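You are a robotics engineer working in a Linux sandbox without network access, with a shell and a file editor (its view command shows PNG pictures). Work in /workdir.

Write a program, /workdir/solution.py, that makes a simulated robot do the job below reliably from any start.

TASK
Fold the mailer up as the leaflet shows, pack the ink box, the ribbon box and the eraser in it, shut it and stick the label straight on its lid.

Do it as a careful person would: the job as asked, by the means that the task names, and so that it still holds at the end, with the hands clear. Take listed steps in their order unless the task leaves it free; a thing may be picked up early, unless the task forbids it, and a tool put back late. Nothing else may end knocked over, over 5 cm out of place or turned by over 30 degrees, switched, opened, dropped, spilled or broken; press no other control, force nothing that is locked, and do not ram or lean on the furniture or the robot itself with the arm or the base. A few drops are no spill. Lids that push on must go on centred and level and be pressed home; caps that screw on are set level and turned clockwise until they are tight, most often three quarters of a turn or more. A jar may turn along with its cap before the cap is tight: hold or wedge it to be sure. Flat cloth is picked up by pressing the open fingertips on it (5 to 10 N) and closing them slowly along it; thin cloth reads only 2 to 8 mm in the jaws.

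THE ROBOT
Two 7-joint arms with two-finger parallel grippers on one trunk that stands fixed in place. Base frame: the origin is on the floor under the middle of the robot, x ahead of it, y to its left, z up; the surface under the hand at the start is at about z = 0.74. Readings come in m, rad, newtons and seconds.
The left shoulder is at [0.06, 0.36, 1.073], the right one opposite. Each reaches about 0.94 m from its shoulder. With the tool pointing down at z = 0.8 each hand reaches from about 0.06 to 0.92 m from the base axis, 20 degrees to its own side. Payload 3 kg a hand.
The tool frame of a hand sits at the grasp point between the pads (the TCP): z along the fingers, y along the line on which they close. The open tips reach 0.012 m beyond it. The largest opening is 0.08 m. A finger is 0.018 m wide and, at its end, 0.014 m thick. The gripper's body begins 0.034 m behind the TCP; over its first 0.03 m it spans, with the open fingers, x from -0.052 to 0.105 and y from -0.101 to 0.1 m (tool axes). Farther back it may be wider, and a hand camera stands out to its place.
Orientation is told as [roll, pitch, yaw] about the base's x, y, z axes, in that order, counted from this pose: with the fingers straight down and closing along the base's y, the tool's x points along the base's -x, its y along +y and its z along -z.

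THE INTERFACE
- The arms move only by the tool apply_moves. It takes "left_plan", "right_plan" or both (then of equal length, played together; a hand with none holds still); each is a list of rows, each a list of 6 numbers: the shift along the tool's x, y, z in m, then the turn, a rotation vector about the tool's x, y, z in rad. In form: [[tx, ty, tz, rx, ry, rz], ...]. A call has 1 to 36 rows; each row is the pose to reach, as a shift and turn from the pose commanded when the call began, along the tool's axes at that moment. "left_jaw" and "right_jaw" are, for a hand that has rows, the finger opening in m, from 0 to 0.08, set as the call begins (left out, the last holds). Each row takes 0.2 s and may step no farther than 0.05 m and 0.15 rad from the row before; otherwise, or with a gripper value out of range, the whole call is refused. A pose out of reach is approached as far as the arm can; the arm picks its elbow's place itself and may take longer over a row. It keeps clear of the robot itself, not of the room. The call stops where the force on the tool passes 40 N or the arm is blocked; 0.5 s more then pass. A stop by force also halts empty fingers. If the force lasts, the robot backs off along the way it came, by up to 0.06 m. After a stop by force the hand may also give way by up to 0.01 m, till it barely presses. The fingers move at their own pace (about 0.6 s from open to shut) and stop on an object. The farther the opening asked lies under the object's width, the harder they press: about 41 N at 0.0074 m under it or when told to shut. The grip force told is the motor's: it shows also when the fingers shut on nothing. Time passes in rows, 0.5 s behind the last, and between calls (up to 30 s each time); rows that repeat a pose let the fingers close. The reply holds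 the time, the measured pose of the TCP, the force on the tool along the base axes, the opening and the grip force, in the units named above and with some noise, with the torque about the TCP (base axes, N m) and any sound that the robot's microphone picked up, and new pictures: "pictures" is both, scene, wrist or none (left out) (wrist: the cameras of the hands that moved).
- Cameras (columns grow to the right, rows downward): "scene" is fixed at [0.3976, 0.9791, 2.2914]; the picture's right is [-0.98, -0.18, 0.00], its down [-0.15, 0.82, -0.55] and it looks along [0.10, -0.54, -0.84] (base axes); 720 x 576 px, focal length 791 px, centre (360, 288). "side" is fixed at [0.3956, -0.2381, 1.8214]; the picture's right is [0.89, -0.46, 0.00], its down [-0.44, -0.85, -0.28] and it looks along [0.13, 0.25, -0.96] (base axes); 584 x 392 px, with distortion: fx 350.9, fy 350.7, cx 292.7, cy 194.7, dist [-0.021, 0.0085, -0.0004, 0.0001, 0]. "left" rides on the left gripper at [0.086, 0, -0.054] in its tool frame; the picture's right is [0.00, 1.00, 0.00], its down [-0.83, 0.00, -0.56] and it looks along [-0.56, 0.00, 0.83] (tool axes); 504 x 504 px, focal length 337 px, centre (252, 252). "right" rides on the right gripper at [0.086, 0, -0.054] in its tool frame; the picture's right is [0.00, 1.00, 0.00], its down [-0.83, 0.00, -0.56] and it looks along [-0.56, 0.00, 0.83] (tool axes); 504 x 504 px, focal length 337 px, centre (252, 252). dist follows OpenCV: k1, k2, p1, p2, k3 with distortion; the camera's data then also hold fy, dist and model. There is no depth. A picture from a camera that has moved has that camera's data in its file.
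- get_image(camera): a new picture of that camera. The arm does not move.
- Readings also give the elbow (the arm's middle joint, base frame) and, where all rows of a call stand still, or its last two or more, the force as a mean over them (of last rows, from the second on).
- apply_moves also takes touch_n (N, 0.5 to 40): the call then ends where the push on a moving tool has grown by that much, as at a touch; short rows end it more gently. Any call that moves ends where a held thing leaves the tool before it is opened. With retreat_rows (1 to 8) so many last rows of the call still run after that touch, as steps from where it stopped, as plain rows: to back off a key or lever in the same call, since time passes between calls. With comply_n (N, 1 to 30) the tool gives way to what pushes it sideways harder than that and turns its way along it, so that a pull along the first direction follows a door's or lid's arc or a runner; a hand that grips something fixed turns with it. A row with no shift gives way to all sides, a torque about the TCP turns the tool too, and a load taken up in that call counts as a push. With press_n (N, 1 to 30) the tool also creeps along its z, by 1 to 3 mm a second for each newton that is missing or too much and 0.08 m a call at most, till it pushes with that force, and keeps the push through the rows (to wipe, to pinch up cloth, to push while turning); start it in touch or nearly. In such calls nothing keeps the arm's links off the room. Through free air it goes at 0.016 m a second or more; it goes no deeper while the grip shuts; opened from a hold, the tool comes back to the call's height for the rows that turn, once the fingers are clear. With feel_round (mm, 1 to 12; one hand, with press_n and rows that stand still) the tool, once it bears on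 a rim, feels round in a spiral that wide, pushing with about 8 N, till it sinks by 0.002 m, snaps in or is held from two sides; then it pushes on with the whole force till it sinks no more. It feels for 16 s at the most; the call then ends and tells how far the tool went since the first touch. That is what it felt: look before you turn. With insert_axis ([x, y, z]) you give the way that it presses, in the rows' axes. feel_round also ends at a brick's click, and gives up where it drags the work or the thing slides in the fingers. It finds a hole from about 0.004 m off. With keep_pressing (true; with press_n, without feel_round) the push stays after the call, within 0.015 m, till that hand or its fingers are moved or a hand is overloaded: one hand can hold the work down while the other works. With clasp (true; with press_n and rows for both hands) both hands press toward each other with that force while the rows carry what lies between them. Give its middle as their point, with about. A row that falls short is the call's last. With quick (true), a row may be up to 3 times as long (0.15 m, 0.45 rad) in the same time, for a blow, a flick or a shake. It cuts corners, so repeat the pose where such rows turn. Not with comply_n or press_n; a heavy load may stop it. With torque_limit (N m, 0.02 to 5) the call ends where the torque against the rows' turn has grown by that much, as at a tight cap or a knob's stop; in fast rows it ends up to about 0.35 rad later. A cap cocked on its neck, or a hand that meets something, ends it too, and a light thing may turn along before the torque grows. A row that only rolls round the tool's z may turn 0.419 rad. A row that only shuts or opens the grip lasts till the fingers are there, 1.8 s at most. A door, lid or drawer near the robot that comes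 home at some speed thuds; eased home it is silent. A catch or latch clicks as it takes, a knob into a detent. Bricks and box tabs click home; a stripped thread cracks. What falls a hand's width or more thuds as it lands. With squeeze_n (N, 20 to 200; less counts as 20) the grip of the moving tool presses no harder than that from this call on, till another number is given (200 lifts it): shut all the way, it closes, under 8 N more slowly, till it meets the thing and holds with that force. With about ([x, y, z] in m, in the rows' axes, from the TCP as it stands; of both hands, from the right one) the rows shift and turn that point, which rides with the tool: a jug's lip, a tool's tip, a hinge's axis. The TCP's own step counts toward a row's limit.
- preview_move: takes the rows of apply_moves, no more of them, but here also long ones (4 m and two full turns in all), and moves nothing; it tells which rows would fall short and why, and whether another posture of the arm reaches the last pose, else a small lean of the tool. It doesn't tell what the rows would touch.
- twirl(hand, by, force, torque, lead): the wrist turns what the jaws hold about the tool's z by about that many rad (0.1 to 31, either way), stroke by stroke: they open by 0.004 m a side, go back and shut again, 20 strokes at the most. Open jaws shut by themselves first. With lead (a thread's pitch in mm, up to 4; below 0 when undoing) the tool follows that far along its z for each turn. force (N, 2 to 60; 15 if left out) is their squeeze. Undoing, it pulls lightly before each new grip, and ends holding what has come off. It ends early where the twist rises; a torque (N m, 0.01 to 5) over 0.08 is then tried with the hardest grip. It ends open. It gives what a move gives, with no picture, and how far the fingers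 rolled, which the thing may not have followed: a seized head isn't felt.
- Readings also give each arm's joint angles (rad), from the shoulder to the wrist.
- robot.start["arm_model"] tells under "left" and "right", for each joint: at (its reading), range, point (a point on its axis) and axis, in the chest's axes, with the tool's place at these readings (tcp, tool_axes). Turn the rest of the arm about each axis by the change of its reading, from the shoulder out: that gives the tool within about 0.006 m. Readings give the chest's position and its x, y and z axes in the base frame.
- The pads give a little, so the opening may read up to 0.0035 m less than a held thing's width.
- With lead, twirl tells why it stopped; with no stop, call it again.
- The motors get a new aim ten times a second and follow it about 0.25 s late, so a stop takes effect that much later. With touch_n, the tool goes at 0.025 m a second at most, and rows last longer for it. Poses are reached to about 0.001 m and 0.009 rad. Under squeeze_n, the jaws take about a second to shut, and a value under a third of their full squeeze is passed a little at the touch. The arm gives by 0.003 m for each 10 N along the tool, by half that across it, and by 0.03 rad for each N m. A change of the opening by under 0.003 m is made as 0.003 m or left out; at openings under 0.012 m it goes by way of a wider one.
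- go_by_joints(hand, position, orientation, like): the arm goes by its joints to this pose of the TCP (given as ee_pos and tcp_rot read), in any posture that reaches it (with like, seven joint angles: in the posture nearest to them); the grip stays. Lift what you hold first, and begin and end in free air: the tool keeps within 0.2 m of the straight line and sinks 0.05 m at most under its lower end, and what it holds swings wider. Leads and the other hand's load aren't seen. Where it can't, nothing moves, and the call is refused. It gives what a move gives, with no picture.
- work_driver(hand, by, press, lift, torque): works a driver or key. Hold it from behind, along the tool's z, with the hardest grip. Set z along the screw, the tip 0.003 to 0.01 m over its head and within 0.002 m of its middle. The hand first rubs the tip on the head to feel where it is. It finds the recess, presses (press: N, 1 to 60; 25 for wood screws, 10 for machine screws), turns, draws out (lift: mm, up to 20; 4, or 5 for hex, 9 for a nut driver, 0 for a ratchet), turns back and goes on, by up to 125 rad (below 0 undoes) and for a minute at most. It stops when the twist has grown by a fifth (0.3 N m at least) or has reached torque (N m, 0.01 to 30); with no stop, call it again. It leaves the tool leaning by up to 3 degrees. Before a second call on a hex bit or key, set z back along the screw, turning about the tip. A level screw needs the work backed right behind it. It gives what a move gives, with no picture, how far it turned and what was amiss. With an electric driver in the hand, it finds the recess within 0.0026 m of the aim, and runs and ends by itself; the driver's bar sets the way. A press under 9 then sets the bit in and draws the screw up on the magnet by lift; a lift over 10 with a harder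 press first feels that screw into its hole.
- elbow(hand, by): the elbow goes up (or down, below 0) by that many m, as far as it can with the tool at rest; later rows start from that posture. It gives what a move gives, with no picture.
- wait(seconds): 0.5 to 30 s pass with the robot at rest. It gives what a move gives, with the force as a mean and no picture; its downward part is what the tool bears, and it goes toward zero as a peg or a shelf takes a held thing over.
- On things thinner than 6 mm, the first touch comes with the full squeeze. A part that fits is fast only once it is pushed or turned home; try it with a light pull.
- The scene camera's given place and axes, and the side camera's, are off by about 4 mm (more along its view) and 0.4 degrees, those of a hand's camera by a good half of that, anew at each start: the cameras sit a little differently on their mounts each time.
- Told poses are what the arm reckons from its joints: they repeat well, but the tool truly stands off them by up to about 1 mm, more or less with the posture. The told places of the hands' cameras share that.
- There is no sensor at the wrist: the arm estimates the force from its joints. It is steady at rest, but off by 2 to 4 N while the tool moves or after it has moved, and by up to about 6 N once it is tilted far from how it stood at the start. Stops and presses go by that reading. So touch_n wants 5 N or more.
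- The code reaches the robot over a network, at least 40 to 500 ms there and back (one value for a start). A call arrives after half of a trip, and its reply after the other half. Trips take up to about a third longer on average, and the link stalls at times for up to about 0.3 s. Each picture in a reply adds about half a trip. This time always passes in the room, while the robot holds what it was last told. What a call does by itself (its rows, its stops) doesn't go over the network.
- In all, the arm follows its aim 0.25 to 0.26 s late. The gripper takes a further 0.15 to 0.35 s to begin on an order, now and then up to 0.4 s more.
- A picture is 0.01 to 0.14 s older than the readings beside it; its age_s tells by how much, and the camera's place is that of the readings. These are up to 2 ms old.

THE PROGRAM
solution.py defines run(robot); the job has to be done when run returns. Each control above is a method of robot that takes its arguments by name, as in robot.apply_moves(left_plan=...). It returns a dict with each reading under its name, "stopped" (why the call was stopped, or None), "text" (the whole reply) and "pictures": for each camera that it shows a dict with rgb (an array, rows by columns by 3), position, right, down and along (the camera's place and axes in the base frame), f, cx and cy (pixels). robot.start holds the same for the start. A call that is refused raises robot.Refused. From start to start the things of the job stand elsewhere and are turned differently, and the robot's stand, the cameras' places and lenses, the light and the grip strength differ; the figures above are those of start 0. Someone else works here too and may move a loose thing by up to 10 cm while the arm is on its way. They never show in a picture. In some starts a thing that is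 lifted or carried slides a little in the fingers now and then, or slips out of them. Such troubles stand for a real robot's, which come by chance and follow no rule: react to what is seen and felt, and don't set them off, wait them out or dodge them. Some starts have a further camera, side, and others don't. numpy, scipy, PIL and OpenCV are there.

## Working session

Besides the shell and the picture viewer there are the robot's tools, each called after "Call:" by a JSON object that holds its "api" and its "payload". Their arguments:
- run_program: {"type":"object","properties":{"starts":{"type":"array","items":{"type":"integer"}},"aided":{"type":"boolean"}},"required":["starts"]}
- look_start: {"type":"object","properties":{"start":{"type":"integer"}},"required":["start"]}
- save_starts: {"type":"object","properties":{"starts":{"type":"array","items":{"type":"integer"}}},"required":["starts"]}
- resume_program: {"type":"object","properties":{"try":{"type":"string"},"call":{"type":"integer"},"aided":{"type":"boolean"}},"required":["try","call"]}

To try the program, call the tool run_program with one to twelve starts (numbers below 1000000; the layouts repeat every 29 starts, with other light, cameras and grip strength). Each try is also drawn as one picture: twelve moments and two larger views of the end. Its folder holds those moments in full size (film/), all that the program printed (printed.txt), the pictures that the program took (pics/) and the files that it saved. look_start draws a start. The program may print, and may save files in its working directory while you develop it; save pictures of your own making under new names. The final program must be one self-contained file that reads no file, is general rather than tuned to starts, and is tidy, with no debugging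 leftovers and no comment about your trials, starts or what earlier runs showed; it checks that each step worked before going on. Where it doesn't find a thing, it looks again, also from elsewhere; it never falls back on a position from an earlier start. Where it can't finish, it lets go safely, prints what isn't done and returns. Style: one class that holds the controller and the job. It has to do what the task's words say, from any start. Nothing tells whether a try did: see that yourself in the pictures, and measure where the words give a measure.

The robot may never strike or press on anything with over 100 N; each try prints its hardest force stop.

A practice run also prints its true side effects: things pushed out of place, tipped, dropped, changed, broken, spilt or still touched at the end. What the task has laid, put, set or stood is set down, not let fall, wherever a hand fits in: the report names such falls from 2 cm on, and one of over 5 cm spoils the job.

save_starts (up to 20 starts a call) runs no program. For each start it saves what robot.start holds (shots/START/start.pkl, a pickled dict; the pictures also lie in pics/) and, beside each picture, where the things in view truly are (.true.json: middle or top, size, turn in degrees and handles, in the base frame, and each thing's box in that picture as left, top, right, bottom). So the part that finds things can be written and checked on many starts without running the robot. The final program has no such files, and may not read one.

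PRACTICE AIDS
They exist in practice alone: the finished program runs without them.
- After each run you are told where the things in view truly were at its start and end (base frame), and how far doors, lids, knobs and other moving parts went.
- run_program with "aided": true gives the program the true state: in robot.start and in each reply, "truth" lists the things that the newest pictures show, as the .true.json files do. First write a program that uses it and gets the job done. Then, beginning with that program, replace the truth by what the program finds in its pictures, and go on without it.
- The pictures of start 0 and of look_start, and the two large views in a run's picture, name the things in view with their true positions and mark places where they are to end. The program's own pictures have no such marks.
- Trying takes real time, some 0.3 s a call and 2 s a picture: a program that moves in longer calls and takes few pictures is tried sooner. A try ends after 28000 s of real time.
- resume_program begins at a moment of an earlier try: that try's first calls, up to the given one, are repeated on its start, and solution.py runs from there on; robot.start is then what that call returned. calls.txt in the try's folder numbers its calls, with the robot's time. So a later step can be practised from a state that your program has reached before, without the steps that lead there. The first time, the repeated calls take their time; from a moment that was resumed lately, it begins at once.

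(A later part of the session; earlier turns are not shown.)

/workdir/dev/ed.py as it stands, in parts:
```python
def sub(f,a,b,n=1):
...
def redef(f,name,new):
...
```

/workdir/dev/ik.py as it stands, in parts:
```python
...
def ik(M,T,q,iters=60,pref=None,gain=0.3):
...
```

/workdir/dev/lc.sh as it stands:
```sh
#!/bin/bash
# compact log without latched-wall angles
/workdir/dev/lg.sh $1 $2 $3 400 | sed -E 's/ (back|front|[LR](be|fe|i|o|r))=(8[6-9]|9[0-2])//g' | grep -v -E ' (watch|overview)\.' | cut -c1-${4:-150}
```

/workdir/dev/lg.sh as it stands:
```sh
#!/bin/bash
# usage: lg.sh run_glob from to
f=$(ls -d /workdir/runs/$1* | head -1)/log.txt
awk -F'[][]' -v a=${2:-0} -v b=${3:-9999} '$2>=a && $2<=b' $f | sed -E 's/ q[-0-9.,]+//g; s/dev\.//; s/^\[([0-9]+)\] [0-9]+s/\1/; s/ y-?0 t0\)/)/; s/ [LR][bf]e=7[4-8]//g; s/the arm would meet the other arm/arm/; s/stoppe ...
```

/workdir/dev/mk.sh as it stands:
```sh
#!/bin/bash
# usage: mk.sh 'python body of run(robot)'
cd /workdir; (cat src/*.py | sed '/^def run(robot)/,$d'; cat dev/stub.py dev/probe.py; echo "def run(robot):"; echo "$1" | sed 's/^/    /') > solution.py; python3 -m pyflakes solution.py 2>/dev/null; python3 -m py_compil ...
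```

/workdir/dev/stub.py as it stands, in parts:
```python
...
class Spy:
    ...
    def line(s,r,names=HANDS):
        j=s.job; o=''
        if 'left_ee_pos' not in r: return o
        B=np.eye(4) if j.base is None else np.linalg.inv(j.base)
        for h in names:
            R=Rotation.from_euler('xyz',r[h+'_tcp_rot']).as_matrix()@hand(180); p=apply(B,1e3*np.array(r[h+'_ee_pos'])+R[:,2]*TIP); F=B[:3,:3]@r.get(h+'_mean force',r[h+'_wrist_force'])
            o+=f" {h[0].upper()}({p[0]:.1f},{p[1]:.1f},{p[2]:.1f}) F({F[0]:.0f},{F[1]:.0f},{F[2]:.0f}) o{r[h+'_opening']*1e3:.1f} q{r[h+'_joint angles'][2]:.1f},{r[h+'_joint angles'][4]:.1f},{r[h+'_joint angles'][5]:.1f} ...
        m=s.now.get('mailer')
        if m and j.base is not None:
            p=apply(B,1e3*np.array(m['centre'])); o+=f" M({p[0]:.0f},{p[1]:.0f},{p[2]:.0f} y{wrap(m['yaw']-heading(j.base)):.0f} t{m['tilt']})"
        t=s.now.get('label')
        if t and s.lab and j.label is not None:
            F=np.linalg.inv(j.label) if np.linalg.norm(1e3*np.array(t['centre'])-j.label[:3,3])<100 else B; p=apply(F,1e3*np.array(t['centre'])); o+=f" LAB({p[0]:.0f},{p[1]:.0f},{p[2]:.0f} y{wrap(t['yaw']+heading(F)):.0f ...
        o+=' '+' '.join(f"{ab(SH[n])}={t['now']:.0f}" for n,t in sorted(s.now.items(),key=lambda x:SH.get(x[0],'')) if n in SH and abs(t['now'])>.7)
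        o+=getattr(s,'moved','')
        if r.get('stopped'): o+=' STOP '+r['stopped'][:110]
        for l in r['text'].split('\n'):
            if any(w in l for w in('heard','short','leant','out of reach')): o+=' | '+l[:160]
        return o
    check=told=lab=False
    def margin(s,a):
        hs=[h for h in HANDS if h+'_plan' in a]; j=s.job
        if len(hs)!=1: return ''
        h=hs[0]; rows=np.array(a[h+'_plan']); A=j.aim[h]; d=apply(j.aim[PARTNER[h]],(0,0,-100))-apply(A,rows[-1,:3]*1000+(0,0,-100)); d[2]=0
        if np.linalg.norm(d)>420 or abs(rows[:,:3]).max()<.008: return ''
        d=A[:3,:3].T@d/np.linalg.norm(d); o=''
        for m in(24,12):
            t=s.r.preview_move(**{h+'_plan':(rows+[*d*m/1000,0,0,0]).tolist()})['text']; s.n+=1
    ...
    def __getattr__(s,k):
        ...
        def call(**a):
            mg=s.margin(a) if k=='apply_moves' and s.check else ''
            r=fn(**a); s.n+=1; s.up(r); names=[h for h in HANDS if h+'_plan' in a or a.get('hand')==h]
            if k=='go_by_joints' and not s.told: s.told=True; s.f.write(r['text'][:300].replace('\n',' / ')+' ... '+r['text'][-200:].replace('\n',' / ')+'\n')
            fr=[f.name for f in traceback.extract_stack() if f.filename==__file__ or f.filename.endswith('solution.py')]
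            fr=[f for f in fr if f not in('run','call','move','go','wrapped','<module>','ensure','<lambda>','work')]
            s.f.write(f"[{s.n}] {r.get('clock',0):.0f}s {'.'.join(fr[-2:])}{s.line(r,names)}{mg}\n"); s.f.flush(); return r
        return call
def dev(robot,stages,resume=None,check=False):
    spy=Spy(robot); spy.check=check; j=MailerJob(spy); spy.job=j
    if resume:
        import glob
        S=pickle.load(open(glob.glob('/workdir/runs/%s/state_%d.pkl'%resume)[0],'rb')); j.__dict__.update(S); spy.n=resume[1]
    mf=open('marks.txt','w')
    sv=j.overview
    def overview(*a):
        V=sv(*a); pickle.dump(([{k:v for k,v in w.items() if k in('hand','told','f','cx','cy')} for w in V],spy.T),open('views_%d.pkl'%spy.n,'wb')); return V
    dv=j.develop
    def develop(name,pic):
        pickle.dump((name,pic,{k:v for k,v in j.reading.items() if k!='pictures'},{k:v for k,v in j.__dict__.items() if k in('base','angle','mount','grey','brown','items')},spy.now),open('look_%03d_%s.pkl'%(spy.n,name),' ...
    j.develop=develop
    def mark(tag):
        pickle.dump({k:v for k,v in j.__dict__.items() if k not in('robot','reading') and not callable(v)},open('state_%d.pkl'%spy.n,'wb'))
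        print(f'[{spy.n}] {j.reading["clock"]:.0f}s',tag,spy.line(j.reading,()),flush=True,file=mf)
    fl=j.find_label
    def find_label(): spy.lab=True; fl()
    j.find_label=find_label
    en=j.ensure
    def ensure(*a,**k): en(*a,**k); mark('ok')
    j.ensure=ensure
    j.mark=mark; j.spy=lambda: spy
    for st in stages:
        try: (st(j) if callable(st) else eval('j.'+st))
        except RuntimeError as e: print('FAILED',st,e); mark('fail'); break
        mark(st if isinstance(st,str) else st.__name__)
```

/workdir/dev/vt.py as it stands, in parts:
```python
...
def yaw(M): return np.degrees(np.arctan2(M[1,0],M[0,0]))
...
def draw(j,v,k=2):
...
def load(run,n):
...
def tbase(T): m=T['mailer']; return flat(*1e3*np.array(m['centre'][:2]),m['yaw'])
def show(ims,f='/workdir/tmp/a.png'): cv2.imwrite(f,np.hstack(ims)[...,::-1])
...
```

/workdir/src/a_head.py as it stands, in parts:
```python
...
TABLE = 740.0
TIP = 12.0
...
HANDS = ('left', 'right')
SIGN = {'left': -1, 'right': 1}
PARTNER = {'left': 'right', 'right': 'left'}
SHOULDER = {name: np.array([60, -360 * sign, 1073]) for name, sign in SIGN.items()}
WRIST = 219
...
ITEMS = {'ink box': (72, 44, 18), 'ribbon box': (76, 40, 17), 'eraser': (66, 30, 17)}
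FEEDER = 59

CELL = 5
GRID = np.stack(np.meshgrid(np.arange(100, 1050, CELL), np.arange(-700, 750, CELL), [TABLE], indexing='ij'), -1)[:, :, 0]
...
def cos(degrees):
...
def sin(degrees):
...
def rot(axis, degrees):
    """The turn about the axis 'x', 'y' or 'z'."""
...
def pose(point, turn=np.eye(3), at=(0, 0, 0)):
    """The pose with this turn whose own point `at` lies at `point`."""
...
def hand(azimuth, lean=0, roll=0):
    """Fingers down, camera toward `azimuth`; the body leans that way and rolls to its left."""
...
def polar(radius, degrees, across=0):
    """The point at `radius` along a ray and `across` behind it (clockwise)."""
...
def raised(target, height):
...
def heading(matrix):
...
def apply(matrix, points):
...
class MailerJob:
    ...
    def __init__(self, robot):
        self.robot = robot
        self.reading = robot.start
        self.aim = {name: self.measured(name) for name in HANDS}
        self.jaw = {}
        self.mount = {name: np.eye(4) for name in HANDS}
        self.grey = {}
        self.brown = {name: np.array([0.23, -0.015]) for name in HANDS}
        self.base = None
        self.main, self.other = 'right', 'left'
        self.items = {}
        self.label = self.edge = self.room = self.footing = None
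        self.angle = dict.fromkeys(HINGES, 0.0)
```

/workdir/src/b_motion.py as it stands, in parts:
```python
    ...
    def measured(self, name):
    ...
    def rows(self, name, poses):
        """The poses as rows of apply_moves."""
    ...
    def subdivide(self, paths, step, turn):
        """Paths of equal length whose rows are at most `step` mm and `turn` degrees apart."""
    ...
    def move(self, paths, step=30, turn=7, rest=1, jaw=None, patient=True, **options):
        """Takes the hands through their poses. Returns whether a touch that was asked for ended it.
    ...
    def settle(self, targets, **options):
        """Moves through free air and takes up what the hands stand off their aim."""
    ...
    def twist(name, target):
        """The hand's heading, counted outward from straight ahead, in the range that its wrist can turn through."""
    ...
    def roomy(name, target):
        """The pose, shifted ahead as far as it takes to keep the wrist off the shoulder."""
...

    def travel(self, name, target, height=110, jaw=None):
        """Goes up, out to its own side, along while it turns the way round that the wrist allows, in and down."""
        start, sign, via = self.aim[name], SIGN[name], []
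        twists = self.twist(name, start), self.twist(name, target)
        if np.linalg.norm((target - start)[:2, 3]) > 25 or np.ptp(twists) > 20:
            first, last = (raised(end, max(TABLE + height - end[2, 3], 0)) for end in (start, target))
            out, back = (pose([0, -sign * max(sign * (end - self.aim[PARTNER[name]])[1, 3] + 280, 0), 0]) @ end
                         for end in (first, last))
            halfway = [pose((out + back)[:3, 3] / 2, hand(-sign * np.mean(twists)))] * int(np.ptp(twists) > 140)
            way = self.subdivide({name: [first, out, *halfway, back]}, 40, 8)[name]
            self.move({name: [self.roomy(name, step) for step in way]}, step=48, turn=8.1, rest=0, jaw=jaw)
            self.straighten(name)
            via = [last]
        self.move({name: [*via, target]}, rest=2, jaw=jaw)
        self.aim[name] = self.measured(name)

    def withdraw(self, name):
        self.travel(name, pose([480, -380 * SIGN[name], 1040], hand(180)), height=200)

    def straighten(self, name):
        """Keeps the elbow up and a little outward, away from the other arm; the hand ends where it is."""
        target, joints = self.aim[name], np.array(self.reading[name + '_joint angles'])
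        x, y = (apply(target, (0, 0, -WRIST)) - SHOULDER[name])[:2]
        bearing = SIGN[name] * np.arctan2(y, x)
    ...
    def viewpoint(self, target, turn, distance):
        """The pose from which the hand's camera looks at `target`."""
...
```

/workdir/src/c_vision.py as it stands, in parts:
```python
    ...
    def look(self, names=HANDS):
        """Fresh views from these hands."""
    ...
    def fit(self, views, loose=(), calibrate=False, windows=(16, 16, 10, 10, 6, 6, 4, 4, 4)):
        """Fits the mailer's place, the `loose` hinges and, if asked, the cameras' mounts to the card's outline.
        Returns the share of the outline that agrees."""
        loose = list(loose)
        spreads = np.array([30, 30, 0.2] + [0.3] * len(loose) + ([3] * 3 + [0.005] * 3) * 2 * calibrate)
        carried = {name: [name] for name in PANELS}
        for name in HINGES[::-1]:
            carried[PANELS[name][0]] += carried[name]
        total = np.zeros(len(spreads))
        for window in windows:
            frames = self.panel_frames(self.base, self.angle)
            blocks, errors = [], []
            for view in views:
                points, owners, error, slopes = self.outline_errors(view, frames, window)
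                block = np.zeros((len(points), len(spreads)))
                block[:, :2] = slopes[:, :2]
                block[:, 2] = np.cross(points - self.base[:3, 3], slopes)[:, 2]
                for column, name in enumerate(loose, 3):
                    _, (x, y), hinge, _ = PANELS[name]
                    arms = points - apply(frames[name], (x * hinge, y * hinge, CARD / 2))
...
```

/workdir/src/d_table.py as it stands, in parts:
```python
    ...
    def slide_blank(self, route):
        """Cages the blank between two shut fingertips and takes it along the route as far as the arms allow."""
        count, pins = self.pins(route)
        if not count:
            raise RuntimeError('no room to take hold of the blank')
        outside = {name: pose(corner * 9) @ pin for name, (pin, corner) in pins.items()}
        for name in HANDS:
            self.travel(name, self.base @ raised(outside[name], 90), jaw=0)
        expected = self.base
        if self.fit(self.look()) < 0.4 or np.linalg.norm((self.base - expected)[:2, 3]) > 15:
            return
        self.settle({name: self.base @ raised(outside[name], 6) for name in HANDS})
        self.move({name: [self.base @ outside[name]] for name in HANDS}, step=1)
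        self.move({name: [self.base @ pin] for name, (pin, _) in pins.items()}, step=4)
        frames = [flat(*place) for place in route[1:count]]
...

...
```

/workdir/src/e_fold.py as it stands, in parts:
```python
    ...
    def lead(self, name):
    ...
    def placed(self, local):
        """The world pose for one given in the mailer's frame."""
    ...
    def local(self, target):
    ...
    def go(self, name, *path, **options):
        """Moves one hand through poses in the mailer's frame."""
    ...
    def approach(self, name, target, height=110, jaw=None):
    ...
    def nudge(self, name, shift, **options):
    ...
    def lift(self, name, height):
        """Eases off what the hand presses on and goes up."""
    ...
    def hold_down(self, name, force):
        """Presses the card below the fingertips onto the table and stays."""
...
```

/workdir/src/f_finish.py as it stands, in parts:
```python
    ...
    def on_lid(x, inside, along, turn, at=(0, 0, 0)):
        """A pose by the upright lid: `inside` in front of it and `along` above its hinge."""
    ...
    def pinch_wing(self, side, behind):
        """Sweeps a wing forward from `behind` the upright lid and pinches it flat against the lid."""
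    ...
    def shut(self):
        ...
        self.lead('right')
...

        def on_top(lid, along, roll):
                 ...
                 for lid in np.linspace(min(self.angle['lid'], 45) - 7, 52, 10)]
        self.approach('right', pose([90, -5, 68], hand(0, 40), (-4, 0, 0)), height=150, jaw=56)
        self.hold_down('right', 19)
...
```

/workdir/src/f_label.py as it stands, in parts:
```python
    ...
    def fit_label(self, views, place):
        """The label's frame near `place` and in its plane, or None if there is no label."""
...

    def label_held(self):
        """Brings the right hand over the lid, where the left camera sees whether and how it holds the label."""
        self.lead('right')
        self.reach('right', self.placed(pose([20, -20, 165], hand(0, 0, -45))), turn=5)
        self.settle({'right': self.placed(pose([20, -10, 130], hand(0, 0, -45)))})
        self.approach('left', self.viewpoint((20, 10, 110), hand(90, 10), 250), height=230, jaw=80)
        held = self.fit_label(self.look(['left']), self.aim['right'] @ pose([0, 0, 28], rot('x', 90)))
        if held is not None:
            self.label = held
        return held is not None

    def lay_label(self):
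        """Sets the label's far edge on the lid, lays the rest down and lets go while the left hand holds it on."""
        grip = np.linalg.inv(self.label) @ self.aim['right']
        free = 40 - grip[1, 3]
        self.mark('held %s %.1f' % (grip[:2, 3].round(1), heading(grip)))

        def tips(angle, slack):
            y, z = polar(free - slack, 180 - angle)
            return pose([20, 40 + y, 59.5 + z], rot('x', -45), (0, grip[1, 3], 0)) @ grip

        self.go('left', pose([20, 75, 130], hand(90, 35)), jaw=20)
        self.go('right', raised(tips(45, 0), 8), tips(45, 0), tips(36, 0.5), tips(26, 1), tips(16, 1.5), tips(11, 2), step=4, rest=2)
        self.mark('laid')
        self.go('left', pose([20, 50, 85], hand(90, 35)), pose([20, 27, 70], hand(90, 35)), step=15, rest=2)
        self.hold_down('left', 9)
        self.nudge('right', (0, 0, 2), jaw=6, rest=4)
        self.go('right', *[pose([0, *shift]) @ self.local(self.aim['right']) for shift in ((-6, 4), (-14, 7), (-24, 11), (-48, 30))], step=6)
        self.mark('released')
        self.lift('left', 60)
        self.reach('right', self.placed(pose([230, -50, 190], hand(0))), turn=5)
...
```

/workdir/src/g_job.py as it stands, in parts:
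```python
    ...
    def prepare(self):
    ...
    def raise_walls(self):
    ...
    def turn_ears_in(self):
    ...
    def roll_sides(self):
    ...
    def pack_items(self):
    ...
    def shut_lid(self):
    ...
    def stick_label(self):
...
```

```bash
cd /workdir; python3 - <<'EOF'
import re,glob
for f in sorted(glob.glob('runs/099_*/log.txt')):
    last={}; out=[]
    for l in open(f):
        m=re.match(r'\[(\d+)\] (\d+)s (\S+)',l)
        if not m: continue
        for h,p,q in re.findall(r' ([LR])\(([^)]*)\) F\([^)]*\) o[\d.]+ q([-\d.,]+)',l):
            q=[float(x) for x in q.split(',')]
            if 'straighten' in m.group(3) and h in last:
                out.append((round(abs(q[0]-last[h][0][0]),1),m.group(1),h,p,last[h][0][:2],q[:2],last[h][1]))
            last[h]=(q,m.group(3))
    print(f,len(out),[o[0] for o in out])
    for o in sorted(out)[-3:]: print('   ',o)
EOF
grep -E '^\[(532|533)\]' runs/099_start2/log.txt | cut -c1-100
```

```text
runs/099_start0/log.txt 24 [0.2, 0.3, 0.0, 0.2, 0.0, 0.4, 1.3, 0.2, 1.8, 0.3, 1.3, 0.3, 0.8, 0.2, 0.2, 0.2, 0.4, 0.4, 0.5, 0.5, 0.6, 0.2, 0.5, 0.2]
    (1.3, '106', 'R', '144.1,39.9,246.2', [-1.2, 0.1], [0.1, 0.0], 'watch.travel')
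    (1.3, '190', 'L', '-144.6,40.1,246.4', [-1.1, -0.2], [0.2, 0.0], 'watch.travel')
    (1.8, '167', 'L', '-144.4,40.4,246.2', [1.8, -1.1], [-0.0, 0.0], 'watch.travel')
runs/099_start12/log.txt 6 [0.2, 0.4, 1.0, 0.4, 0.4, 0.2]
    (0.4, '60', 'R', '-154.8,-76.6,109.9', [0.5, -0.3], [0.1, -0.1], 'slide_blank.travel')
    (0.4, '76', 'L', '99.0,-24.9,418.1', [0.6, -0.0], [0.2, 0.1], 'overview.travel')
    (1.0, '72', 'R', '-354.7,22.9,410.9', [-0.8, -0.1], [0.2, 0.1], 'overview.travel')
runs/099_start2/log.txt 45 [0.0, 0.6, 0.3, 0.4, 0.6, 0.5, 0.0, 0.4, 2.7, 1.7, 0.3, 0.5, 1.6, 0.4, 0.4, 2.0, 0.9, 0.0, 0.2, 0.2, 0.6, 0.0, 1.6, 0.1, 1.9, 0.4, 0.6, 0.3, 0.5, 0.1, 0.6, 0.4, 0.3, 0.3, 0.2, 0.1, 0.1, 0.0, 1.4, 1.8, 1.5, 0.6, 1.6, 0.5, 0.6]
    (1.9, '279', 'R', '144.7,40.1,246.0', [-1.3, -0.8], [0.6, 0.2], 'watch.travel')
    (2.0, '170', 'R', '144.8,40.0,246.3', [-1.3, -0.9], [0.7, 0.2], 'watch.travel')
    (2.7, '99', 'R', '-18.1,14.7,208.1', [1.7, 1.0], [-1.0, 0.3], 'approach.travel')
runs/099_start25/log.txt 35 [0.3, 0.7, 0.6, 0.0, 0.0, 0.5, 0.0, 0.0, 0.0, 0.3, 1.4, 0.3, 0.3, 1.8, 1.2, 0.0, 0.4, 0.5, 0.0, 0.3, 0.3, 0.3, 0.5, 0.4, 0.3, 0.0, 0.0, 0.1, 0.3, 0.6, 0.3, 1.8, 0.5, 0.2, 0.3]
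    (1.4, '176', 'R', '144.3,39.8,246.2', [-1.5, -0.8], [-0.1, -0.0], 'watch.travel')
    (1.8, '237', 'L', '-144.5,40.5,246.7', [-1.4, -0.5], [0.4, 0.0], 'watch.travel')
    (1.8, '553', 'R', '229.9,-49.8,190.4', [-1.8, 0.7], [-0.0, -0.0], 'lay_label.reach')
runs/099_start4/log.txt 37 [0.2, 0.4, 0.4, 0.7, 0.2, 0.6, 0.6, 0.0, 1.6, 0.0, 1.6, 0.0, 0.4, 0.4, 0.0, 0.1, 0.1, 0.5, 0.0, 1.8, 0.1, 0.7, 1.9, 0.6, 0.7, 0.8, 0.2, 0.4, 0.3, 0.3, 0.3, 0.0, 0.2, 0.1, 0.3, 2.0, 0.4]
    (1.8, '300', 'L', '-144.5,40.3,246.1', [-1.2, -0.8], [0.6, 0.3], 'watch.travel')
    (1.9, '324', 'R', '144.4,40.0,245.8', [-1.2, -0.9], [0.7, 0.3], 'watch.travel')
    (2.0, '566', 'R', '391.5,-76.4,150.4', [-1.0, -0.9], [1.0, 0.9], 'peel_label.travel')
runs/099_start8/log.txt 31 [0.2, 0.3, 0.3, 0.5, 0.4, 0.3, 0.5, 0.7, 0.0, 0.9, 0.2, 0.0, 0.8, 0.0, 0.0, 0.8, 0.0, 1.5, 0.2, 0.8, 0.2, 0.4, 0.7, 0.2, 0.2, 0.0, 0.7, 0.0, 0.6, 0.3, 0.3]
    (0.8, '266', 'R', '144.6,39.9,246.2', [-0.7, 0.1], [0.1, -0.0], 'watch.travel')
    (0.9, '123', 'R', '249.7,18.1,229.0', [-0.6, 0.2], [0.3, 0.1], 'approach.travel')
    (1.5, '243', 'L', '-144.3,39.7,246.4', [-1.1, -0.5], [0.4, 0.1], 'watch.travel')
[532] 1174s approach.travel R(123.4,-6.7,150.4) F(0,0,-1) o55.6 q-0.1,1.5,0.6 M(1,-3,1 y0 t0) front=
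[533] 1178s straighten.swing R(123.1,-6.3,149.9) F(0,1,-0) o55.6 q1.3,-0.6,0.1 M(-36,-10,1 y2 t0) Lr
```

```bash
cd /workdir/dev; python3 - <<'EOF'
from ed import *
redef('l','reach','')
redef('l','peel_label','''
    def peel_path(self, azimuth, lean, slant):
        """Poses down to the label's free end, under it, up to where the jaws shut on it, and away with it."""
        turn, rise = rot('x', slant) @ hand(azimuth, lean), 4 * abs(sin(lean)) - FEEDER
        path = [self.label @ pose([0, y, z + rise], turn) for y, z in
                ((-20, 125), (-38, 85), (-38, 60), (-27, 60), (-24, 64), (-23, 69), (-27, 76), (-34, 95), (-34, 150))]
        clear = pose(AIR, path[0][:3, :3])
        return [clear, *path, clear, pose(AIR, hand(azimuth - 90))]

    def holding(self, y, z, extra=0):
        """The right hand's pose that has the pinched end of the label at this place over the lid."""
        slant = 40 - 10 * abs(self.grip[0, 2]) + extra
        return pose([20, y, z], rot('x', slant - 90), (0, self.grip[1, 3], 0)) @ self.grip

    def choose_grip(self):
        """The first way to hold the label in which the arm can both peel it and lay it, if possible with some reserve."""
        for extra in (4, 0):
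            for azimuth, lean in self.label_grips:
                self.travel('right', pose(AIR, hand(azimuth - 90)), height=230, jaw=24)
                self.grip = pose([0, -29 - 3 * abs(sin(lean)), 0], rot('x', 90) @ hand(azimuth, lean))
                path = self.peel_path(azimuth, lean, 28 + extra)
                path += [self.base @ self.holding(y, z, extra) for y, z in ((-20, 175), (-28, 70), (-70, 110))]
                if 'short by' not in self.robot.preview_move(right_plan=self.rows('right', path))['text']:
                    self.label_grips.sort(key=lambda other: other == (azimuth, lean))
                    self.mark('grip %d %d %d' % (azimuth, lean, extra))
                    return azimuth, lean
        raise RuntimeError('the label is out of reach')

    def peel_label(self):
        """Slips the slanted jaws over the label's free end, pinches it and peels it off upward."""
        self.find_label()
        path = self.peel_path(*self.choose_grip(), 28)
        self.move({'right': path[:2]}, turn=5)
        self.settle({'right': path[2]})
        self.move({'right': path[3:7]}, step=5, rest=2)
        self.move({'right': [path[6]]}, jaw=0, rest=5)
        self.mark('pinched')
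        self.move({'right': path[7:10]}, step=6, rest=0)
        self.move({'right': path[10:]}, turn=5)
        self.mark('peeled')
''')
redef('l','label_held','''
    def label_held(self):
        """Brings the right hand over the lid, where the left camera sees whether and how it holds the label."""
        if self.jaw.get('right') != 0:
            return False
        self.lead('right')
        self.go('right', self.holding(-20, 175), turn=5)
        self.settle({'right': self.placed(self.holding(-10, 140))})
        self.approach('left', self.viewpoint((20, 10, 115), hand(90, 10), 250), height=230, jaw=80)
        held = self.fit_label(self.look(['left']), self.aim['right'] @ np.linalg.inv(self.grip))
        if held is not None:
            self.grip = np.linalg.inv(held) @ self.aim['right']
            self.mark('held %s %.1f' % (self.grip[:2, 3].round(1), heading(self.grip)))
        return held is not None
''')
redef('l','lay_label','''
    def lay_label(self):
        """Sets the label's far edge on the lid, lays the rest down and lets go while the left hand holds it on."""
        def tips(angle, slack):
            return self.holding(*polar(40 - self.grip[1, 3] - slack, 180 - angle) + (40, 59.5))

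        low = 11 + 3 * abs(self.grip[0, 2])
        self.go('left', pose([20, 75, 130], hand(90, 35)), jaw=20)
        self.go('right', raised(tips(52, 0), 8), tips(52, 0), tips(44, 0.3), tips(36, 0.7), tips(26, 1.2), tips(17, 1.8), tips(low, 2.3),
                step=4, rest=2)
        self.mark('laid')
        self.go('left', pose([20, 50, 85], hand(90, 35)), pose([20, 27, 70], hand(90, 35)), step=15, rest=2)
        self.hold_down('left', 9)
        self.nudge('right', (0, 0, 2), jaw=6, rest=4)
        self.go('right', *[pose([0, *shift]) @ self.local(self.aim['right']) for shift in ((-6, 5), (-14, 9), (-24, 13), (-42, 35))], step=6)
        self.mark('released')
        self.lift('left', 60)
        self.withdraw('right')
''')
sub('a',"FEEDER = 59\n","FEEDER = 59\nAIR = (560, -300, TABLE + 230)\n")
sub('a',"        self.label = self.edge = self.room = self.footing = None\n","        self.label = self.grip = self.edge = self.room = self.footing = None\n        self.label_grips = [(0, 0), (0, -25), (180, 0), (180, -35), (180, -50), (0, -45)]\n")
redef('b','travel','''
    def travel(self, name, target, height=110, jaw=None):
        """Goes up, out to its own side, along while it turns the way round that the wrist allows, in and down."""
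        start, sign, via = self.aim[name], SIGN[name], []
        twists = self.twist(name, start), self.twist(name, target)
        if np.linalg.norm((target - start)[:2, 3]) > 25 or np.ptp(twists) > 20:
            first, last = (raised(end, max(TABLE + height - end[2, 3], 0)) for end in (start, target))
            out, back = (pose([0, -sign * max(sign * (end - self.aim[PARTNER[name]])[1, 3] + 280, 0), 0]) @ end
                         for end in (first, last))
            halfway = [pose((out + back)[:3, 3] / 2, hand(-sign * np.mean(twists)))] * int(np.ptp(twists) > 140)
            way = [self.roomy(name, step) for step in self.subdivide({name: [first, out, *halfway, back]}, 40, 8)[name]]
            try:
                self.move({name: way}, step=48, turn=8.1, rest=0, jaw=jaw)
            except RuntimeError as trouble:
                if 'out of reach' not in str(trouble) or self.aim[name][2, 3] < TABLE + 150:
                    raise
                self.straighten(name, self.roomy(name, raised(back, max(TABLE + 240 - back[2, 3], 0))))
            if back[2, 2] < -cos(32):
                self.straighten(name)
            via = [last]
        self.move({name: [*via, target]}, rest=2, jaw=jaw)
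        self.aim[name] = self.measured(name)
''')
redef('b','straighten','''
    def straighten(self, name, goal=None):
        """Brings the elbow up and a little outward, away from the other arm; the hand ends at `goal`, or where it is."""
        target, joints = self.aim[name] if goal is None else goal, np.array(self.reading[name + '_joint angles'])
        x, y = (apply(target, (0, 0, -WRIST)) - SHOULDER[name])[:2]
        bearing = SIGN[name] * np.arctan2(y, x)
        like = np.array([bearing - 0.2, joints[1], 0.2, joints[3], 0, max(joints[5], 0.5),
                         np.radians(self.twist(name, target) - 180) + bearing])
        if goal is None and abs(joints[2] - like[2]) < 0.25 and abs(joints[4]) < 2:
            return
        angles = Rotation.from_matrix(target[:3, :3] @ hand(180).T).as_euler('xyz')
        try:
            self.reading = self.robot.go_by_joints(hand=name, position=(apply(target, (0, 0, -TIP)) / 1000).tolist(),
                                                   orientation=angles.tolist(), like=like.tolist())
        except self.robot.Refused:
            return
        self.aim[name] = self.measured(name)
''')
redef('b','swing','')
sub('f',"(-4, 0, 0)), height=150, jaw=56)","(-4, 0, 0)), height=220, jaw=56)")
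EOF
cd ..
dev/lc.sh 099_start12 60 110 150; cat runs/099_start12/marks.txt | cut -c1-100 | head; python3 dev/mont.py 'film/11*' 1 700 099_start12
```

```text
60 straighten.swing R(-154.8,-76.6,109.9) F(1,0,-1) o0.0 M(1,-2,1) 
61 slide_blank.travel R(-155.6,-76.2,92.2) F(-0,-1,1) o0.0 M(1,-2,1) 
62 slide_blank.look L(158.4,70.8,91.5) F(-0,0,-0) o0.0 R(-155.6,-76.2,92.2) F(-0,-1,1) o0.0 M(1,-2,1) 
63 slide_blank.settle L(160.7,71.2,8.2) F(-1,-0,0) o0.0 R(-154.0,-76.4,7.1) F(0,-1,-1) o0.0 M(1,-2,1) 
64 make_room.slide_blank L(159.9,71.2,1.9) F(0,0,1) o0.0 R(-155.4,-76.7,2.9) F(0,1,-0) o0.0 M(1,-2,1) 
65 make_room.slide_blank L(150.8,62.3,1.9) F(0,-0,-1) o0.0 R(-146.6,-67.6,2.6) F(-1,-1,-0) o0.0 M(-0,-2,2) 
66 make_room.slide_blank L(102.3,-66.8,1.7) F(-0,0,1) o0.0 R(-176.9,97.0,1.8) F(1,-2,-0) o0.0 M(-37,19,1 y-53 t0)  MOVED mailer [-29. -31.  -1.] -53
67 make_room.slide_blank L(21.7,-104.7,2.0) F(0,-1,-0) o0.0 R(-117.1,187.4,1.9) F(-1,-2,-1) o0.0 M(-45,44,2 y-88 t0)  MOVED mailer [-26.  -2.   1.] -3
68 make_room.slide_blank L(31.2,-113.5,12.0) F(-0,0,-1) o0.0 R(-126.2,196.1,11.3) F(0,0,-0) o0.0 M(-45,44,2 y-88 t0) 
72 straighten.swing R(-354.7,22.9,410.9) F(-1,-1,0) o79.7 M(-45,44,2 y-88 t0) 
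76 straighten.swing L(99.0,-24.9,418.1) F(1,-1,-1) o80.1 M(-45,44,2 y-88 t0) 
81 slide_blank.travel L(-155.9,76.7,109.5) F(-0,0,-0) o0.0 M(1,1,2 y-1 t0) 
82 slide_blank.travel L(-155.5,75.9,91.6) F(-0,0,-0) o0.0 M(1,1,2 y-1 t0) 
83 slide_blank.travel R(174.1,-143.7,110.5) F(0,-1,-1) o0.0 M(1,1,2 y-1 t0) 
84 slide_blank.travel R(159.8,-72.3,91.6) F(0,-1,-0) o0.0 M(1,1,2 y-1 t0) 
85 slide_blank.look L(-155.5,76.0,91.7) F(-0,-0,-0) o0.0 R(159.9,-72.2,91.8) F(0,-1,0) o0.0 M(1,1,2 y-1 t0) 
96 slide_blank.travel L(-155.2,78.0,110.3) F(0,-1,-0) o0.0 M(1,1,2 y-1 t0) 
97 slide_blank.travel L(-154.8,77.4,91.5) F(-1,0,-1) o0.0 M(1,1,2 y-1 t0) 
98 slide_blank.travel R(173.3,-141.1,110.7) F(1,-1,-1) o0.0 M(1,1,2 y-1 t0) 
99 slide_blank.travel R(158.5,-70.9,92.1) F(-0,0,1) o0.0 M(1,1,2 y-1 t0) 
100 slide_blank.look L(-155.0,77.5,91.6) F(-1,0,0) o0.0 R(158.6,-71.0,92.2) F(-0,0,1) o0.0 M(1,1,2 y-1 t0) 
[10] 14s label spot 2.11  M(1,-2,1 y-0 t0) 
[34] 56s label spot 2.12  M(1,-2,1 y-0 t0) 
[56] 97s label spot 2.12  M(1,-2,1 y-0 t0) 
[80] 149s label spot 2.09  M(1,1,2 y-1 t0) 
[95] 177s label spot 2.12  M(1,1,2 y-1 t0) 
[110] 206s label spot 2.12  M(1,1,2 y-1 t0) 
[126] 235s label spot 2.12  M(1,1,2 y-1 t0) 
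[141] 263s label spot 2.14  M(1,1,2 y-1 t0) 
[157] 292s label spot 2.12  M(1,1,2 y-1 t0) 
[172] 319s label spot 2.12  M(1,1,2 y-1 t0) Traceback (most recent call last):
  File "/workdir/dev/mont.py", line 5, in <module>
    d=runs[-1] if len(sys.argv)<5 else [r for r in runs if int(os.path.basename(r).split('_')[0])==int(sys.argv[4])][0]
                                                                                                   ~~~^^^^^^^^^^^^^
ValueError: invalid literal for int() with base 10: '099_start12'
```

```bash
cd /workdir; sed -n 1,60p dev/vt.py; cat dev/mont.py | head -20
```

```text
import pickle,cv2,numpy as np,glob,sys,time
src=''.join(open(f).read() for f in sorted(glob.glob('/workdir/src/*.py')))
exec(src)
class Fake: pass
def mk(reading):
    r=Fake(); r.start=reading; return MailerJob(r)
def yaw(M): return np.degrees(np.arctan2(M[1,0],M[0,0]))
def survey(f):
    data,T=pickle.load(open(f,'rb')); j=mk(data[0][2]); V=[]
    for tag,P,rd in data:
        j.reading=rd
        for n in HANDS: v=j.develop(n,P[n]); v['card']=j.cardness(v); v['rgb']=P[n]['rgb']; V.append(v)
    return j,V,T
def draw(j,v,k=2):
    im=cv2.resize(v['rgb'],None,fx=k,fy=k,interpolation=cv2.INTER_CUBIC); im[cv2.resize(v['clear'],None,fx=k,fy=k)==0]//=2
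    F=j.panel_frames(j.base,j.angle)
    for c in [j.panel_corners(F,n,1.5) for n in F]: cv2.polylines(im,[np.int32(((j.project(v,c)+.5)*k-.5)*16)],True,(255,0,0),1,cv2.LINE_AA,4)
    return im

def chartpic(j,V,route=None,k=1):
    im=np.zeros((*GRID.shape[:2],3),'u1')
    for v in V[::-1]:
        px=j.project(v,GRID); m=j.sample(v['clear'],px)>0; im[m]=j.sample(v['rgb'],px)[m]
    im[j.room<0]=im[j.room<0]//2+np.uint8([100,0,0]); im[int((j.edge-100)/5)]=(0,255,0)
    if route is not None:
        sw=j.swept(route); im[(sw>0)&(sw<8)]=(255,255,0); f=j.footprint([flat(*route[-1])]); im[f>cv2.erode(f,np.ones((3,3),'u1'))]=(0,255,255)
    for it in j.items:
        for c,r in np.int32(np.round(j.cells(j.item_outline(it)))): im[r,c]=0
    return cv2.resize(np.ascontiguousarray(im[::-1,::-1]),None,fx=k,fy=k,interpolation=cv2.INTER_NEAREST)
def load(run,n):
    "job, views, truth of a look"
    V=[]; T={}; j=None
    for f in sorted(glob.glob('/workdir/runs/%s*/look_%03d_*.pkl'%(run,n))):
        name,pic,rd,st,t=pickle.load(open(f,'rb')); T.update(t)
        j=j or mk(rd); j.__dict__.update(st); v=j.develop(name,pic); v['rgb']=pic['rgb']; V.append(v)
    return j,V,T
def tbase(T): m=T['mailer']; return flat(*1e3*np.array(m['centre'][:2]),m['yaw'])
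def show(ims,f='/workdir/tmp/a.png'): cv2.imwrite(f,np.hstack(ims)[...,::-1])
sys.path.insert(0,'/workdir/dev')
def tlabel(s):
    import layouts
    t=layouts.truth(s)['label']; return pose([*1e3*np.array(t['centre'][:2]),TABLE+59],rot('z',t['yaw']))
def rectify(j,v,F,img=None,w=70,y0=-70,y1=120,k=1.5):
    P=np.stack(np.meshgrid(np.arange(-w,w,1/k),np.arange(y1,y0,-1/k),[0]),-1)[:,:,0]
    return j.sample(v['rgb'] if img is None else img,j.project(v,apply(F,P)))
import sys,glob,os
from PIL import Image,ImageDraw
# usage: mont.py pattern cols width [run]
runs=sorted(glob.glob('/workdir/runs/*'),key=lambda p:int(os.path.basename(p).split('_')[0]))
d=runs[-1] if len(sys.argv)<5 else [r for r in runs if int(os.path.basename(r).split('_')[0])==int(sys.argv[4])][0]
fs=[]
for p in sys.argv[1].split(','): fs+=sorted(glob.glob(d+'/'+p+'.png'))
fs=[f for f in fs if '/000_' not in f]
n=int(sys.argv[2]); w=int(sys.argv[3]); ims=[Image.open(f).convert('RGB') for f in fs]
h=max(int(w*i.height/i.width) for i in ims)
W=Image.new('RGB',(w*n,h*((len(ims)+n-1)//n)))
for k,(f,i) in enumerate(zip(fs,ims)):
    i=i.resize((w,int(w*i.height/i.width)),Image.LANCZOS); ImageDraw.Draw(i).text((3,3),os.path.basename(f),fill=(255,255,0)); W.paste(i,(w*(k%n),h*(k//n)))
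W.save('/workdir/tmp/a.png'); print(d,len(fs))
```

```bash
cd /workdir/dev; sed -i 's/^d=runs.*/d=runs[-1] if len(sys.argv)<5 else [r for r in runs if os.path.basename(r).startswith(sys.argv[4])][0]/' mont.py; python3 - <<'EOF'
from vt import *
import re
for run in('099_start12','099_start2','099_start4','099_start8','099_start0','099_start25'):
  for n in [int(x) for x in re.findall(r'\[(\d+)\] \d+s slide_blank.look',open('/workdir/runs/%s/log.txt'%run).read())][:3]:
    j,V,T=load(run,n); b0=j.base; a=j.fit(V); e=np.linalg.inv(tbase(T))@j.base if 'mailer' in T else np.eye(4)
    j.base=b0; m=dict(j.mount); a2=j.fit(V,calibrate=True); e2=np.linalg.inv(tbase(T))@j.base if 'mailer' in T else np.eye(4)
    print(run,n,'%.2f'%a,e[:2,3].round(1),'%.1f'%yaw(e),'| cal %.2f'%a2,e2[:2,3].round(1),'%.1f'%yaw(e2))
j,V,T=load('099_start12',85); j.fit(V); show([draw(j,v,1) for v in V])
EOF
```

```text
099_start12 62 0.55 [-0.8  1.8] 0.4 | cal 0.91 [0.7 3.5] 0.1
099_start12 85 0.35 [-4.8 -0.4] -0.1 | cal 0.95 [-3.2  1. ] 0.5
099_start12 100 0.35 [-4.9  0.1] 0.1 | cal 0.94 [-3.2  1.1] 0.5
099_start2 42 0.70 [ 1.4 -1.4] 0.9 | cal 0.93 [-0.2 -1.4] 0.3
099_start2 66 0.60 [-1.3  0.4] 0.1 | cal 0.94 [ 1.1 -1.1] 0.1
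099_start4 65 0.55 [ 2.2 -1.2] 0.6 | cal 0.81 [ 1.  -1.1] 0.4
099_start4 140 0.68 [-2.1  0.4] -0.5 | cal 0.90 [-0.5  1.1] -0.3
099_start8 63 0.40 [2.3 1.6] -0.0 | cal 0.95 [-1.6  1.3] -0.2
099_start8 88 0.43 [ 0.2 -0.1] -0.1 | cal 0.93 [ 1.3 -0.1] 0.3
099_start0 39 0.42 [-1.5  1.9] -0.5 | cal 0.87 [-1.   1.7] -0.7
099_start25 82 0.63 [-1.5 -0.4] -0.5 | cal 0.94 [-0.8 -1. ] -0.6
099_start25 106 0.53 [0.6 1.6] 0.9 | cal 0.94 [-1.   0.4] 0.3
```

View /workdir/tmp/a.png

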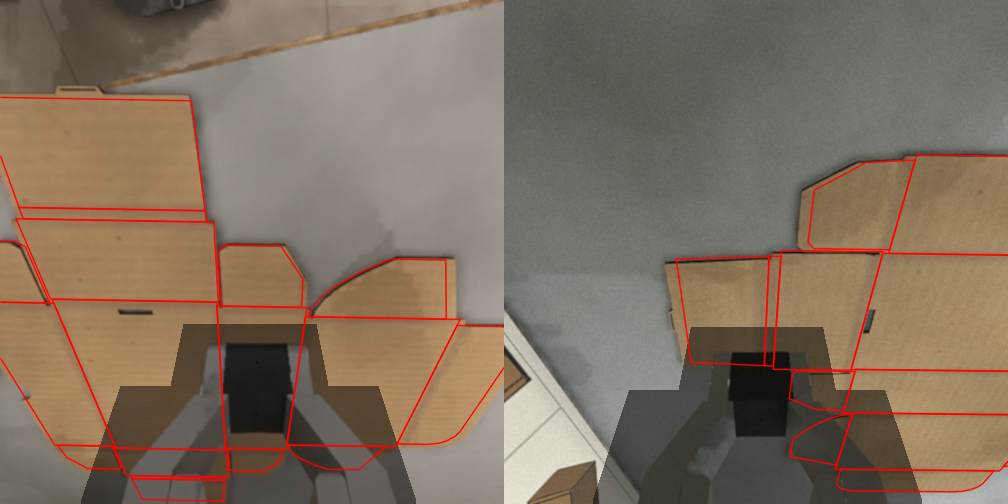

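```bash
cd /workdir/dev; python3 - <<'EOF'
from ed import *
sub('c',"        total = np.zeros(len(spreads))\n","""        total = np.zeros(len(spreads))
        if calibrate:
            total[-12:] = np.ravel([[mount[:3, 3], Rotation.from_matrix(mount[:3, :3]).as_rotvec()] for mount in self.mount.values()])
""")
sub('d',"if self.fit(self.look()) < 0.4 or","if self.fit(self.look(), calibrate=True) < 0.5 or")
s=open('stub.py').read()
s=s.replace("s.f.write(f\"[{s.n}]","if s.both: names=HANDS\n            s.f.write(f\"[{s.n}]").replace("check=told=lab=False","check=told=lab=both=False")
s=s.replace("o{r[h+'_opening']*1e3:.1f} q","o{r[h+'_opening']*1e3:.1f}{'g%.0f'%r[h+'_grasp_force'] if s.both else ''} q")
s=s.replace("j.__dict__.update(S);","j.__dict__.update({k:v for k,v in S.items() if v is not None});")
open('stub.py','w').write(s)
EOF
cat > probe.py <<'EOF'
ALL=['prepare()','raise_walls()','turn_ears_in()','roll_sides()','pack_items()','shut_lid()','stick_label()']
def tuck(self):
    self.lead('right')
    self.withdraw('left')
    self.approach('right', pose([66, -51.5, 110], hand(0, 8)), height=200, jaw=50)
    self.go('right', pose([66, -51.5, 28], hand(0, 8)))
    self.nudge('right', (0, 0, 0), jaw=0, rest=4)
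    self.nudge('right', (0, 0, -4), step=2, rest=2)
    self.pinch_wing('left', 65)
    self.lead('right'); self.spy().both=True
    self.go('right', pose([66, -51.5, 28], hand(0, 8)), jaw=30, rest=4)
    self.go('right', pose([66, -62, 80], hand(0, 8)), pose([120, -70, 110], hand(0, 8)))
    self.mark('held')
    def finger(angle):
        return self.on_lid(15, *polar(39, angle, 1.5)[::-1] + (0, 99.7), hand(0), (0, 34, 0))
    def beside(x):
        return self.on_lid(x, -15, 138, hand(0), (0, 34, 0))
    self.go(self.main, pose([170, -40, 200], hand(0)), pose([170, 110, 200], hand(0)), beside(75), beside(15), jaw=40)
    for a in range(0,91,10): self.go(self.main, finger(a), step=10, rest=1)
EOF
./mk.sh 'dev(robot,[tuck],resume=("099_start2",449))'
```

```text
(no output)
```

Call:
{"api": "resume_program", "payload": {"try": "099_start2", "call": 449, "aided": true}}

```text
start 2: the program ran to its end; ended at 1060 s after 31 calls; force stops 0; side effects: mo box lid is still touched; mo box flap is still touched; mo box left dust is still touched; picture: runs/102_start2/film.png
truly, at the start (base frame, m): mailer middle [0.476, 0.051, 0.741], turned 28.0 degrees; ink box middle [0.423, 0.411, 0.749], turned -11.0 degrees; mailer inside top [0.474, 0.054, 0.743], turned 28.0 degrees; ribbon box middle [0.545, 0.335, 0.748], turned 27.0 degrees; eraser middle [0.308, -0.22, 0.748], turned -180.0 degrees; label middle [0.375, -0.295, 0.799], turned -88.0 degrees; mailer right lid wing middle [0.491, 0.239, 0.741], turned to 0.0 degrees (shut 90.0, open 0.0); mailer tuck flap middle [0.365, 0.256, 0.741], turned to -0.0 degrees (shut 90.0, open 0.0); mailer lid middle [0.4, 0.19, 0.741], turned to -0.0 degrees (shut 90.0, open 0.0); mailer right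 back ear middle [0.537, 0.173, 0.741], turned to 0.0 degrees (shut 90.0, open 0.0); mailer back wall middle [0.438, 0.121, 0.741], turned to -0.0 degrees (shut 90.0, open 0.0); mailer left lid wing middle [0.31, 0.142, 0.741], turned to 0.0 degrees (shut 90.0, open 0.0); label feeder middle [0.413, -0.294, 0.775], turned -88.0 degrees; mailer front wall middle [0.514, -0.019, 0.741], turned to 0.0 degrees (shut 90.0, open 0.0); mailer right outer wall middle [0.583, 0.109, 0.741], turned to -0.0 degrees (shut 90.0, open 0.0); mailer right wall top middle [0.611, 0.124, 0.741], turned to -0.0 degrees (shut 90.0, open 0.0)
truly, at the end (base frame, m): mailer middle [0.373, 0.099, 0.742], turned -88.0 degrees; ink box middle [0.377, 0.14, 0.752], turned 1.0 degrees; mailer inside top [0.377, 0.099, 0.743], turned -88.0 degrees; ribbon box middle [0.376, 0.057, 0.752], turned 0.0 degrees; eraser middle [0.376, 0.098, 0.751], turned -178.0 degrees; label middle [0.375, -0.295, 0.799], turned -88.0 degrees; mailer left lid wing middle [0.418, 0.162, 0.849], turned to 172.0 degrees (shut 90.0, open 0.0); mailer tuck flap middle [0.397, 0.1, 0.899], turned to 87.3 degrees (shut 90.0, open 0.0); mailer lid middle [0.423, 0.101, 0.848], turned to 0.9 degrees (shut 90.0, open 0.0); mailer left wall top middle [0.37, 0.189, 0.799], turned to 89.1 degrees (shut 90.0, open 0.0); mailer left back ear middle [0.398, 0.19, 0.768], turned to 89.4 degrees (shut 90.0, open 0.0); mailer left inner wall middle [0.37, 0.185, 0.771], turned to 90.2 degrees (shut 90.0, open 0.0); mailer left outer wall middle [0.369, 0.192, 0.77], turned to 89.5 degrees (shut 90.0, open 0.0); mailer back wall middle [0.424, 0.101, 0.77], turned to 90.2 degrees (shut 90.0, open 0.0); mailer right lid wing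 middle [0.426, -0.002, 0.849], turned to 0.0 degrees (shut 90.0, open 0.0); mailer left front ear middle [0.341, 0.188, 0.769], turned to 89.4 degrees (shut 90.0, open 0.0)
truly, parts that move: mailer right lid wing turns from 90 (shut) to 0 (open) degrees: 0 at the start, 0 to 0 on the way, 0 at the end; mailer tuck flap turns from 90 (shut) to 0 (open) degrees: -0 at the start, -2.7 to 87.3 on the way, 87.3 at the end; mailer lid turns from 90 (shut) to 0 (open) degrees: -0 at the start, -58.2 to 36.4 on the way, 0.9 at the end; mailer right back ear turns from 90 (shut) to 0 (open) degrees: 0 at the start, -0.8 to 146.9 on the way, 89.4 at the end; mailer back wall turns from 90 (shut) to 0 (open) degrees: -0 at the start, -0 to 91.2 on the way, 90.2 at the end; mailer left lid wing turns from 90 (shut) to 0 (open) degrees: 0 at the start, 0 to 172 on the way, 172 at the end; mailer front wall turns from 90 (shut) to 0 (open) degrees: 0 at the start, 0 to 150.5 on the way, 90.1 at the end; mailer right outer wall turns from 90 (shut) to 0 (open) degrees: -0 at the start, -0.1 to 90.8 on the way, 89.5 at the end
```

```bash
cd /workdir; dev/lc.sh 102 464 999 200; grep -o "g[0-9]* q" runs/102*/log.txt | sort | uniq -c; python3 - <<'EOF'
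import pickle,glob
for r in sorted(glob.glob('/workdir/runs/099_*')):
    g=[]
    for f in glob.glob(r+'/look_*'):
        rd=pickle.load(open(f,'rb'))[2]; g+=[rd['left_grasp_force'],rd['right_grasp_force']]
    print(r,max(g))
EOF
```

```text
464 tuck.pinch_wing L(-69.7,51.7,101.4) F(-3,-1,-4) o43.7 M(2,1,2 y-1 t0) Lw=102 lid=-16
465 tuck.pinch_wing L(-71.8,43.1,101.6) F(-1,1,-4) o26.3 M(1,0,2) Lw=119 lid=-6
466 tuck.pinch_wing L(-64.0,42.2,101.6) F(-4,1,-5) o25.9 M(2,1,2 y-1 t0) Lw=134 lid=-4
467 tuck.pinch_wing L(-63.7,51.3,102.3) F(-2,-0,-4) o5.9 M(1,0,1) Lw=172 lid=-4
468 tuck L(-63.5,51.7,102.2) F(-2,-2,-1) o4.7g34 R(65.2,-51.0,27.9) F(0,2,1) o29.7g0 M(3,4,1 y2 t0) Lw=172 lid=-2
469 tuck L(-63.6,51.6,102.2) F(-1,-2,-1) o4.5g34 R(119.6,-70.8,109.3) F(1,0,1) o29.7g0 M(3,4,1 y2 t0) Lw=172 lid=-2 tuck=-1
470 tuck L(-63.6,51.6,102.2) F(-2,-2,-1) o4.5g34 R(16.1,100.4,196.0) F(0,1,1) o39.8g0 M(3,4,1 y2 t0) Lw=172 lid=-2 tuck=-1
471 tuck L(-63.5,51.0,102.2) F(-2,-4,0) o4.5g34 R(16.2,88.6,197.0) F(2,3,3) o39.4g0 M(3,4,1 y2 t0) Lw=172 lid=-1 tuck=4
472 tuck L(-63.3,50.3,102.2) F(-2,-6,1) o4.5g34 R(16.3,81.6,196.6) F(1,4,1) o39.1g0 M(3,4,1 y2 t0) Lw=172 tuck=10
473 tuck L(-63.2,49.5,102.0) F(-2,-8,1) o4.7g34 R(16.4,76.1,195.8) F(3,7,2) o39.1g0 M(3,3,2 y1 t0) Lw=172 lid=1 tuck=14
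474 tuck L(-63.2,49.4,102.0) F(-3,-8,0) o4.7g33 R(16.6,69.8,194.1) F(2,4,3) o39.1g0 M(2,2,2 y1 t0) Lw=172 lid=1 tuck=22
475 tuck L(-63.3,49.7,102.0) F(-3,-7,0) o4.7g34 R(16.5,62.8,190.2) F(5,6,4) o39.1g0 M(2,2,2 y1 t0) Lw=172 lid=1 tuck=34
476 tuck L(-63.3,50.0,102.0) F(-3,-6,-0) o4.7g34 R(16.5,58.0,185.7) F(2,5,3) o39.2g0 M(2,3,2 y1 t0) Lw=172 lid=1 tuck=45
477 tuck L(-63.5,50.3,101.9) F(-3,-6,-0) o4.7g34 R(16.6,53.9,180.6) F(2,3,4) o39.2g0 M(2,3,2 y1 t0) Lw=172 lid=1 tuck=55
478 tuck L(-63.5,50.4,101.9) F(-3,-5,-1) o4.7g34 R(16.5,50.5,174.3) F(4,4,6) o39.2g0 M(2,3,2 y1 t0) Lw=172 lid=1 tuck=66
479 tuck L(-63.5,50.5,101.9) F(-3,-5,-1) o4.7g34 R(16.3,48.4,167.6) F(1,4,5) o39.4g0 M(2,3,1 y1 t0) Lw=172 lid=1 tuck=76
480 tuck L(-63.6,50.8,101.9) F(-3,-4,-1) o4.7g33 R(16.1,47.8,160.6) F(4,4,4) o39.4g0 M(2,3,2 y1 t0) Lw=172 lid=1 tuck=87
     13 g0 q
      2 g33 q
     11 g34 q
/workdir/runs/099_start0 40.6
/workdir/runs/099_start12 27.2
/workdir/runs/099_start2 26.6
/workdir/runs/099_start25 43.9
/workdir/runs/099_start4 16.8
/workdir/runs/099_start8 18.0
```

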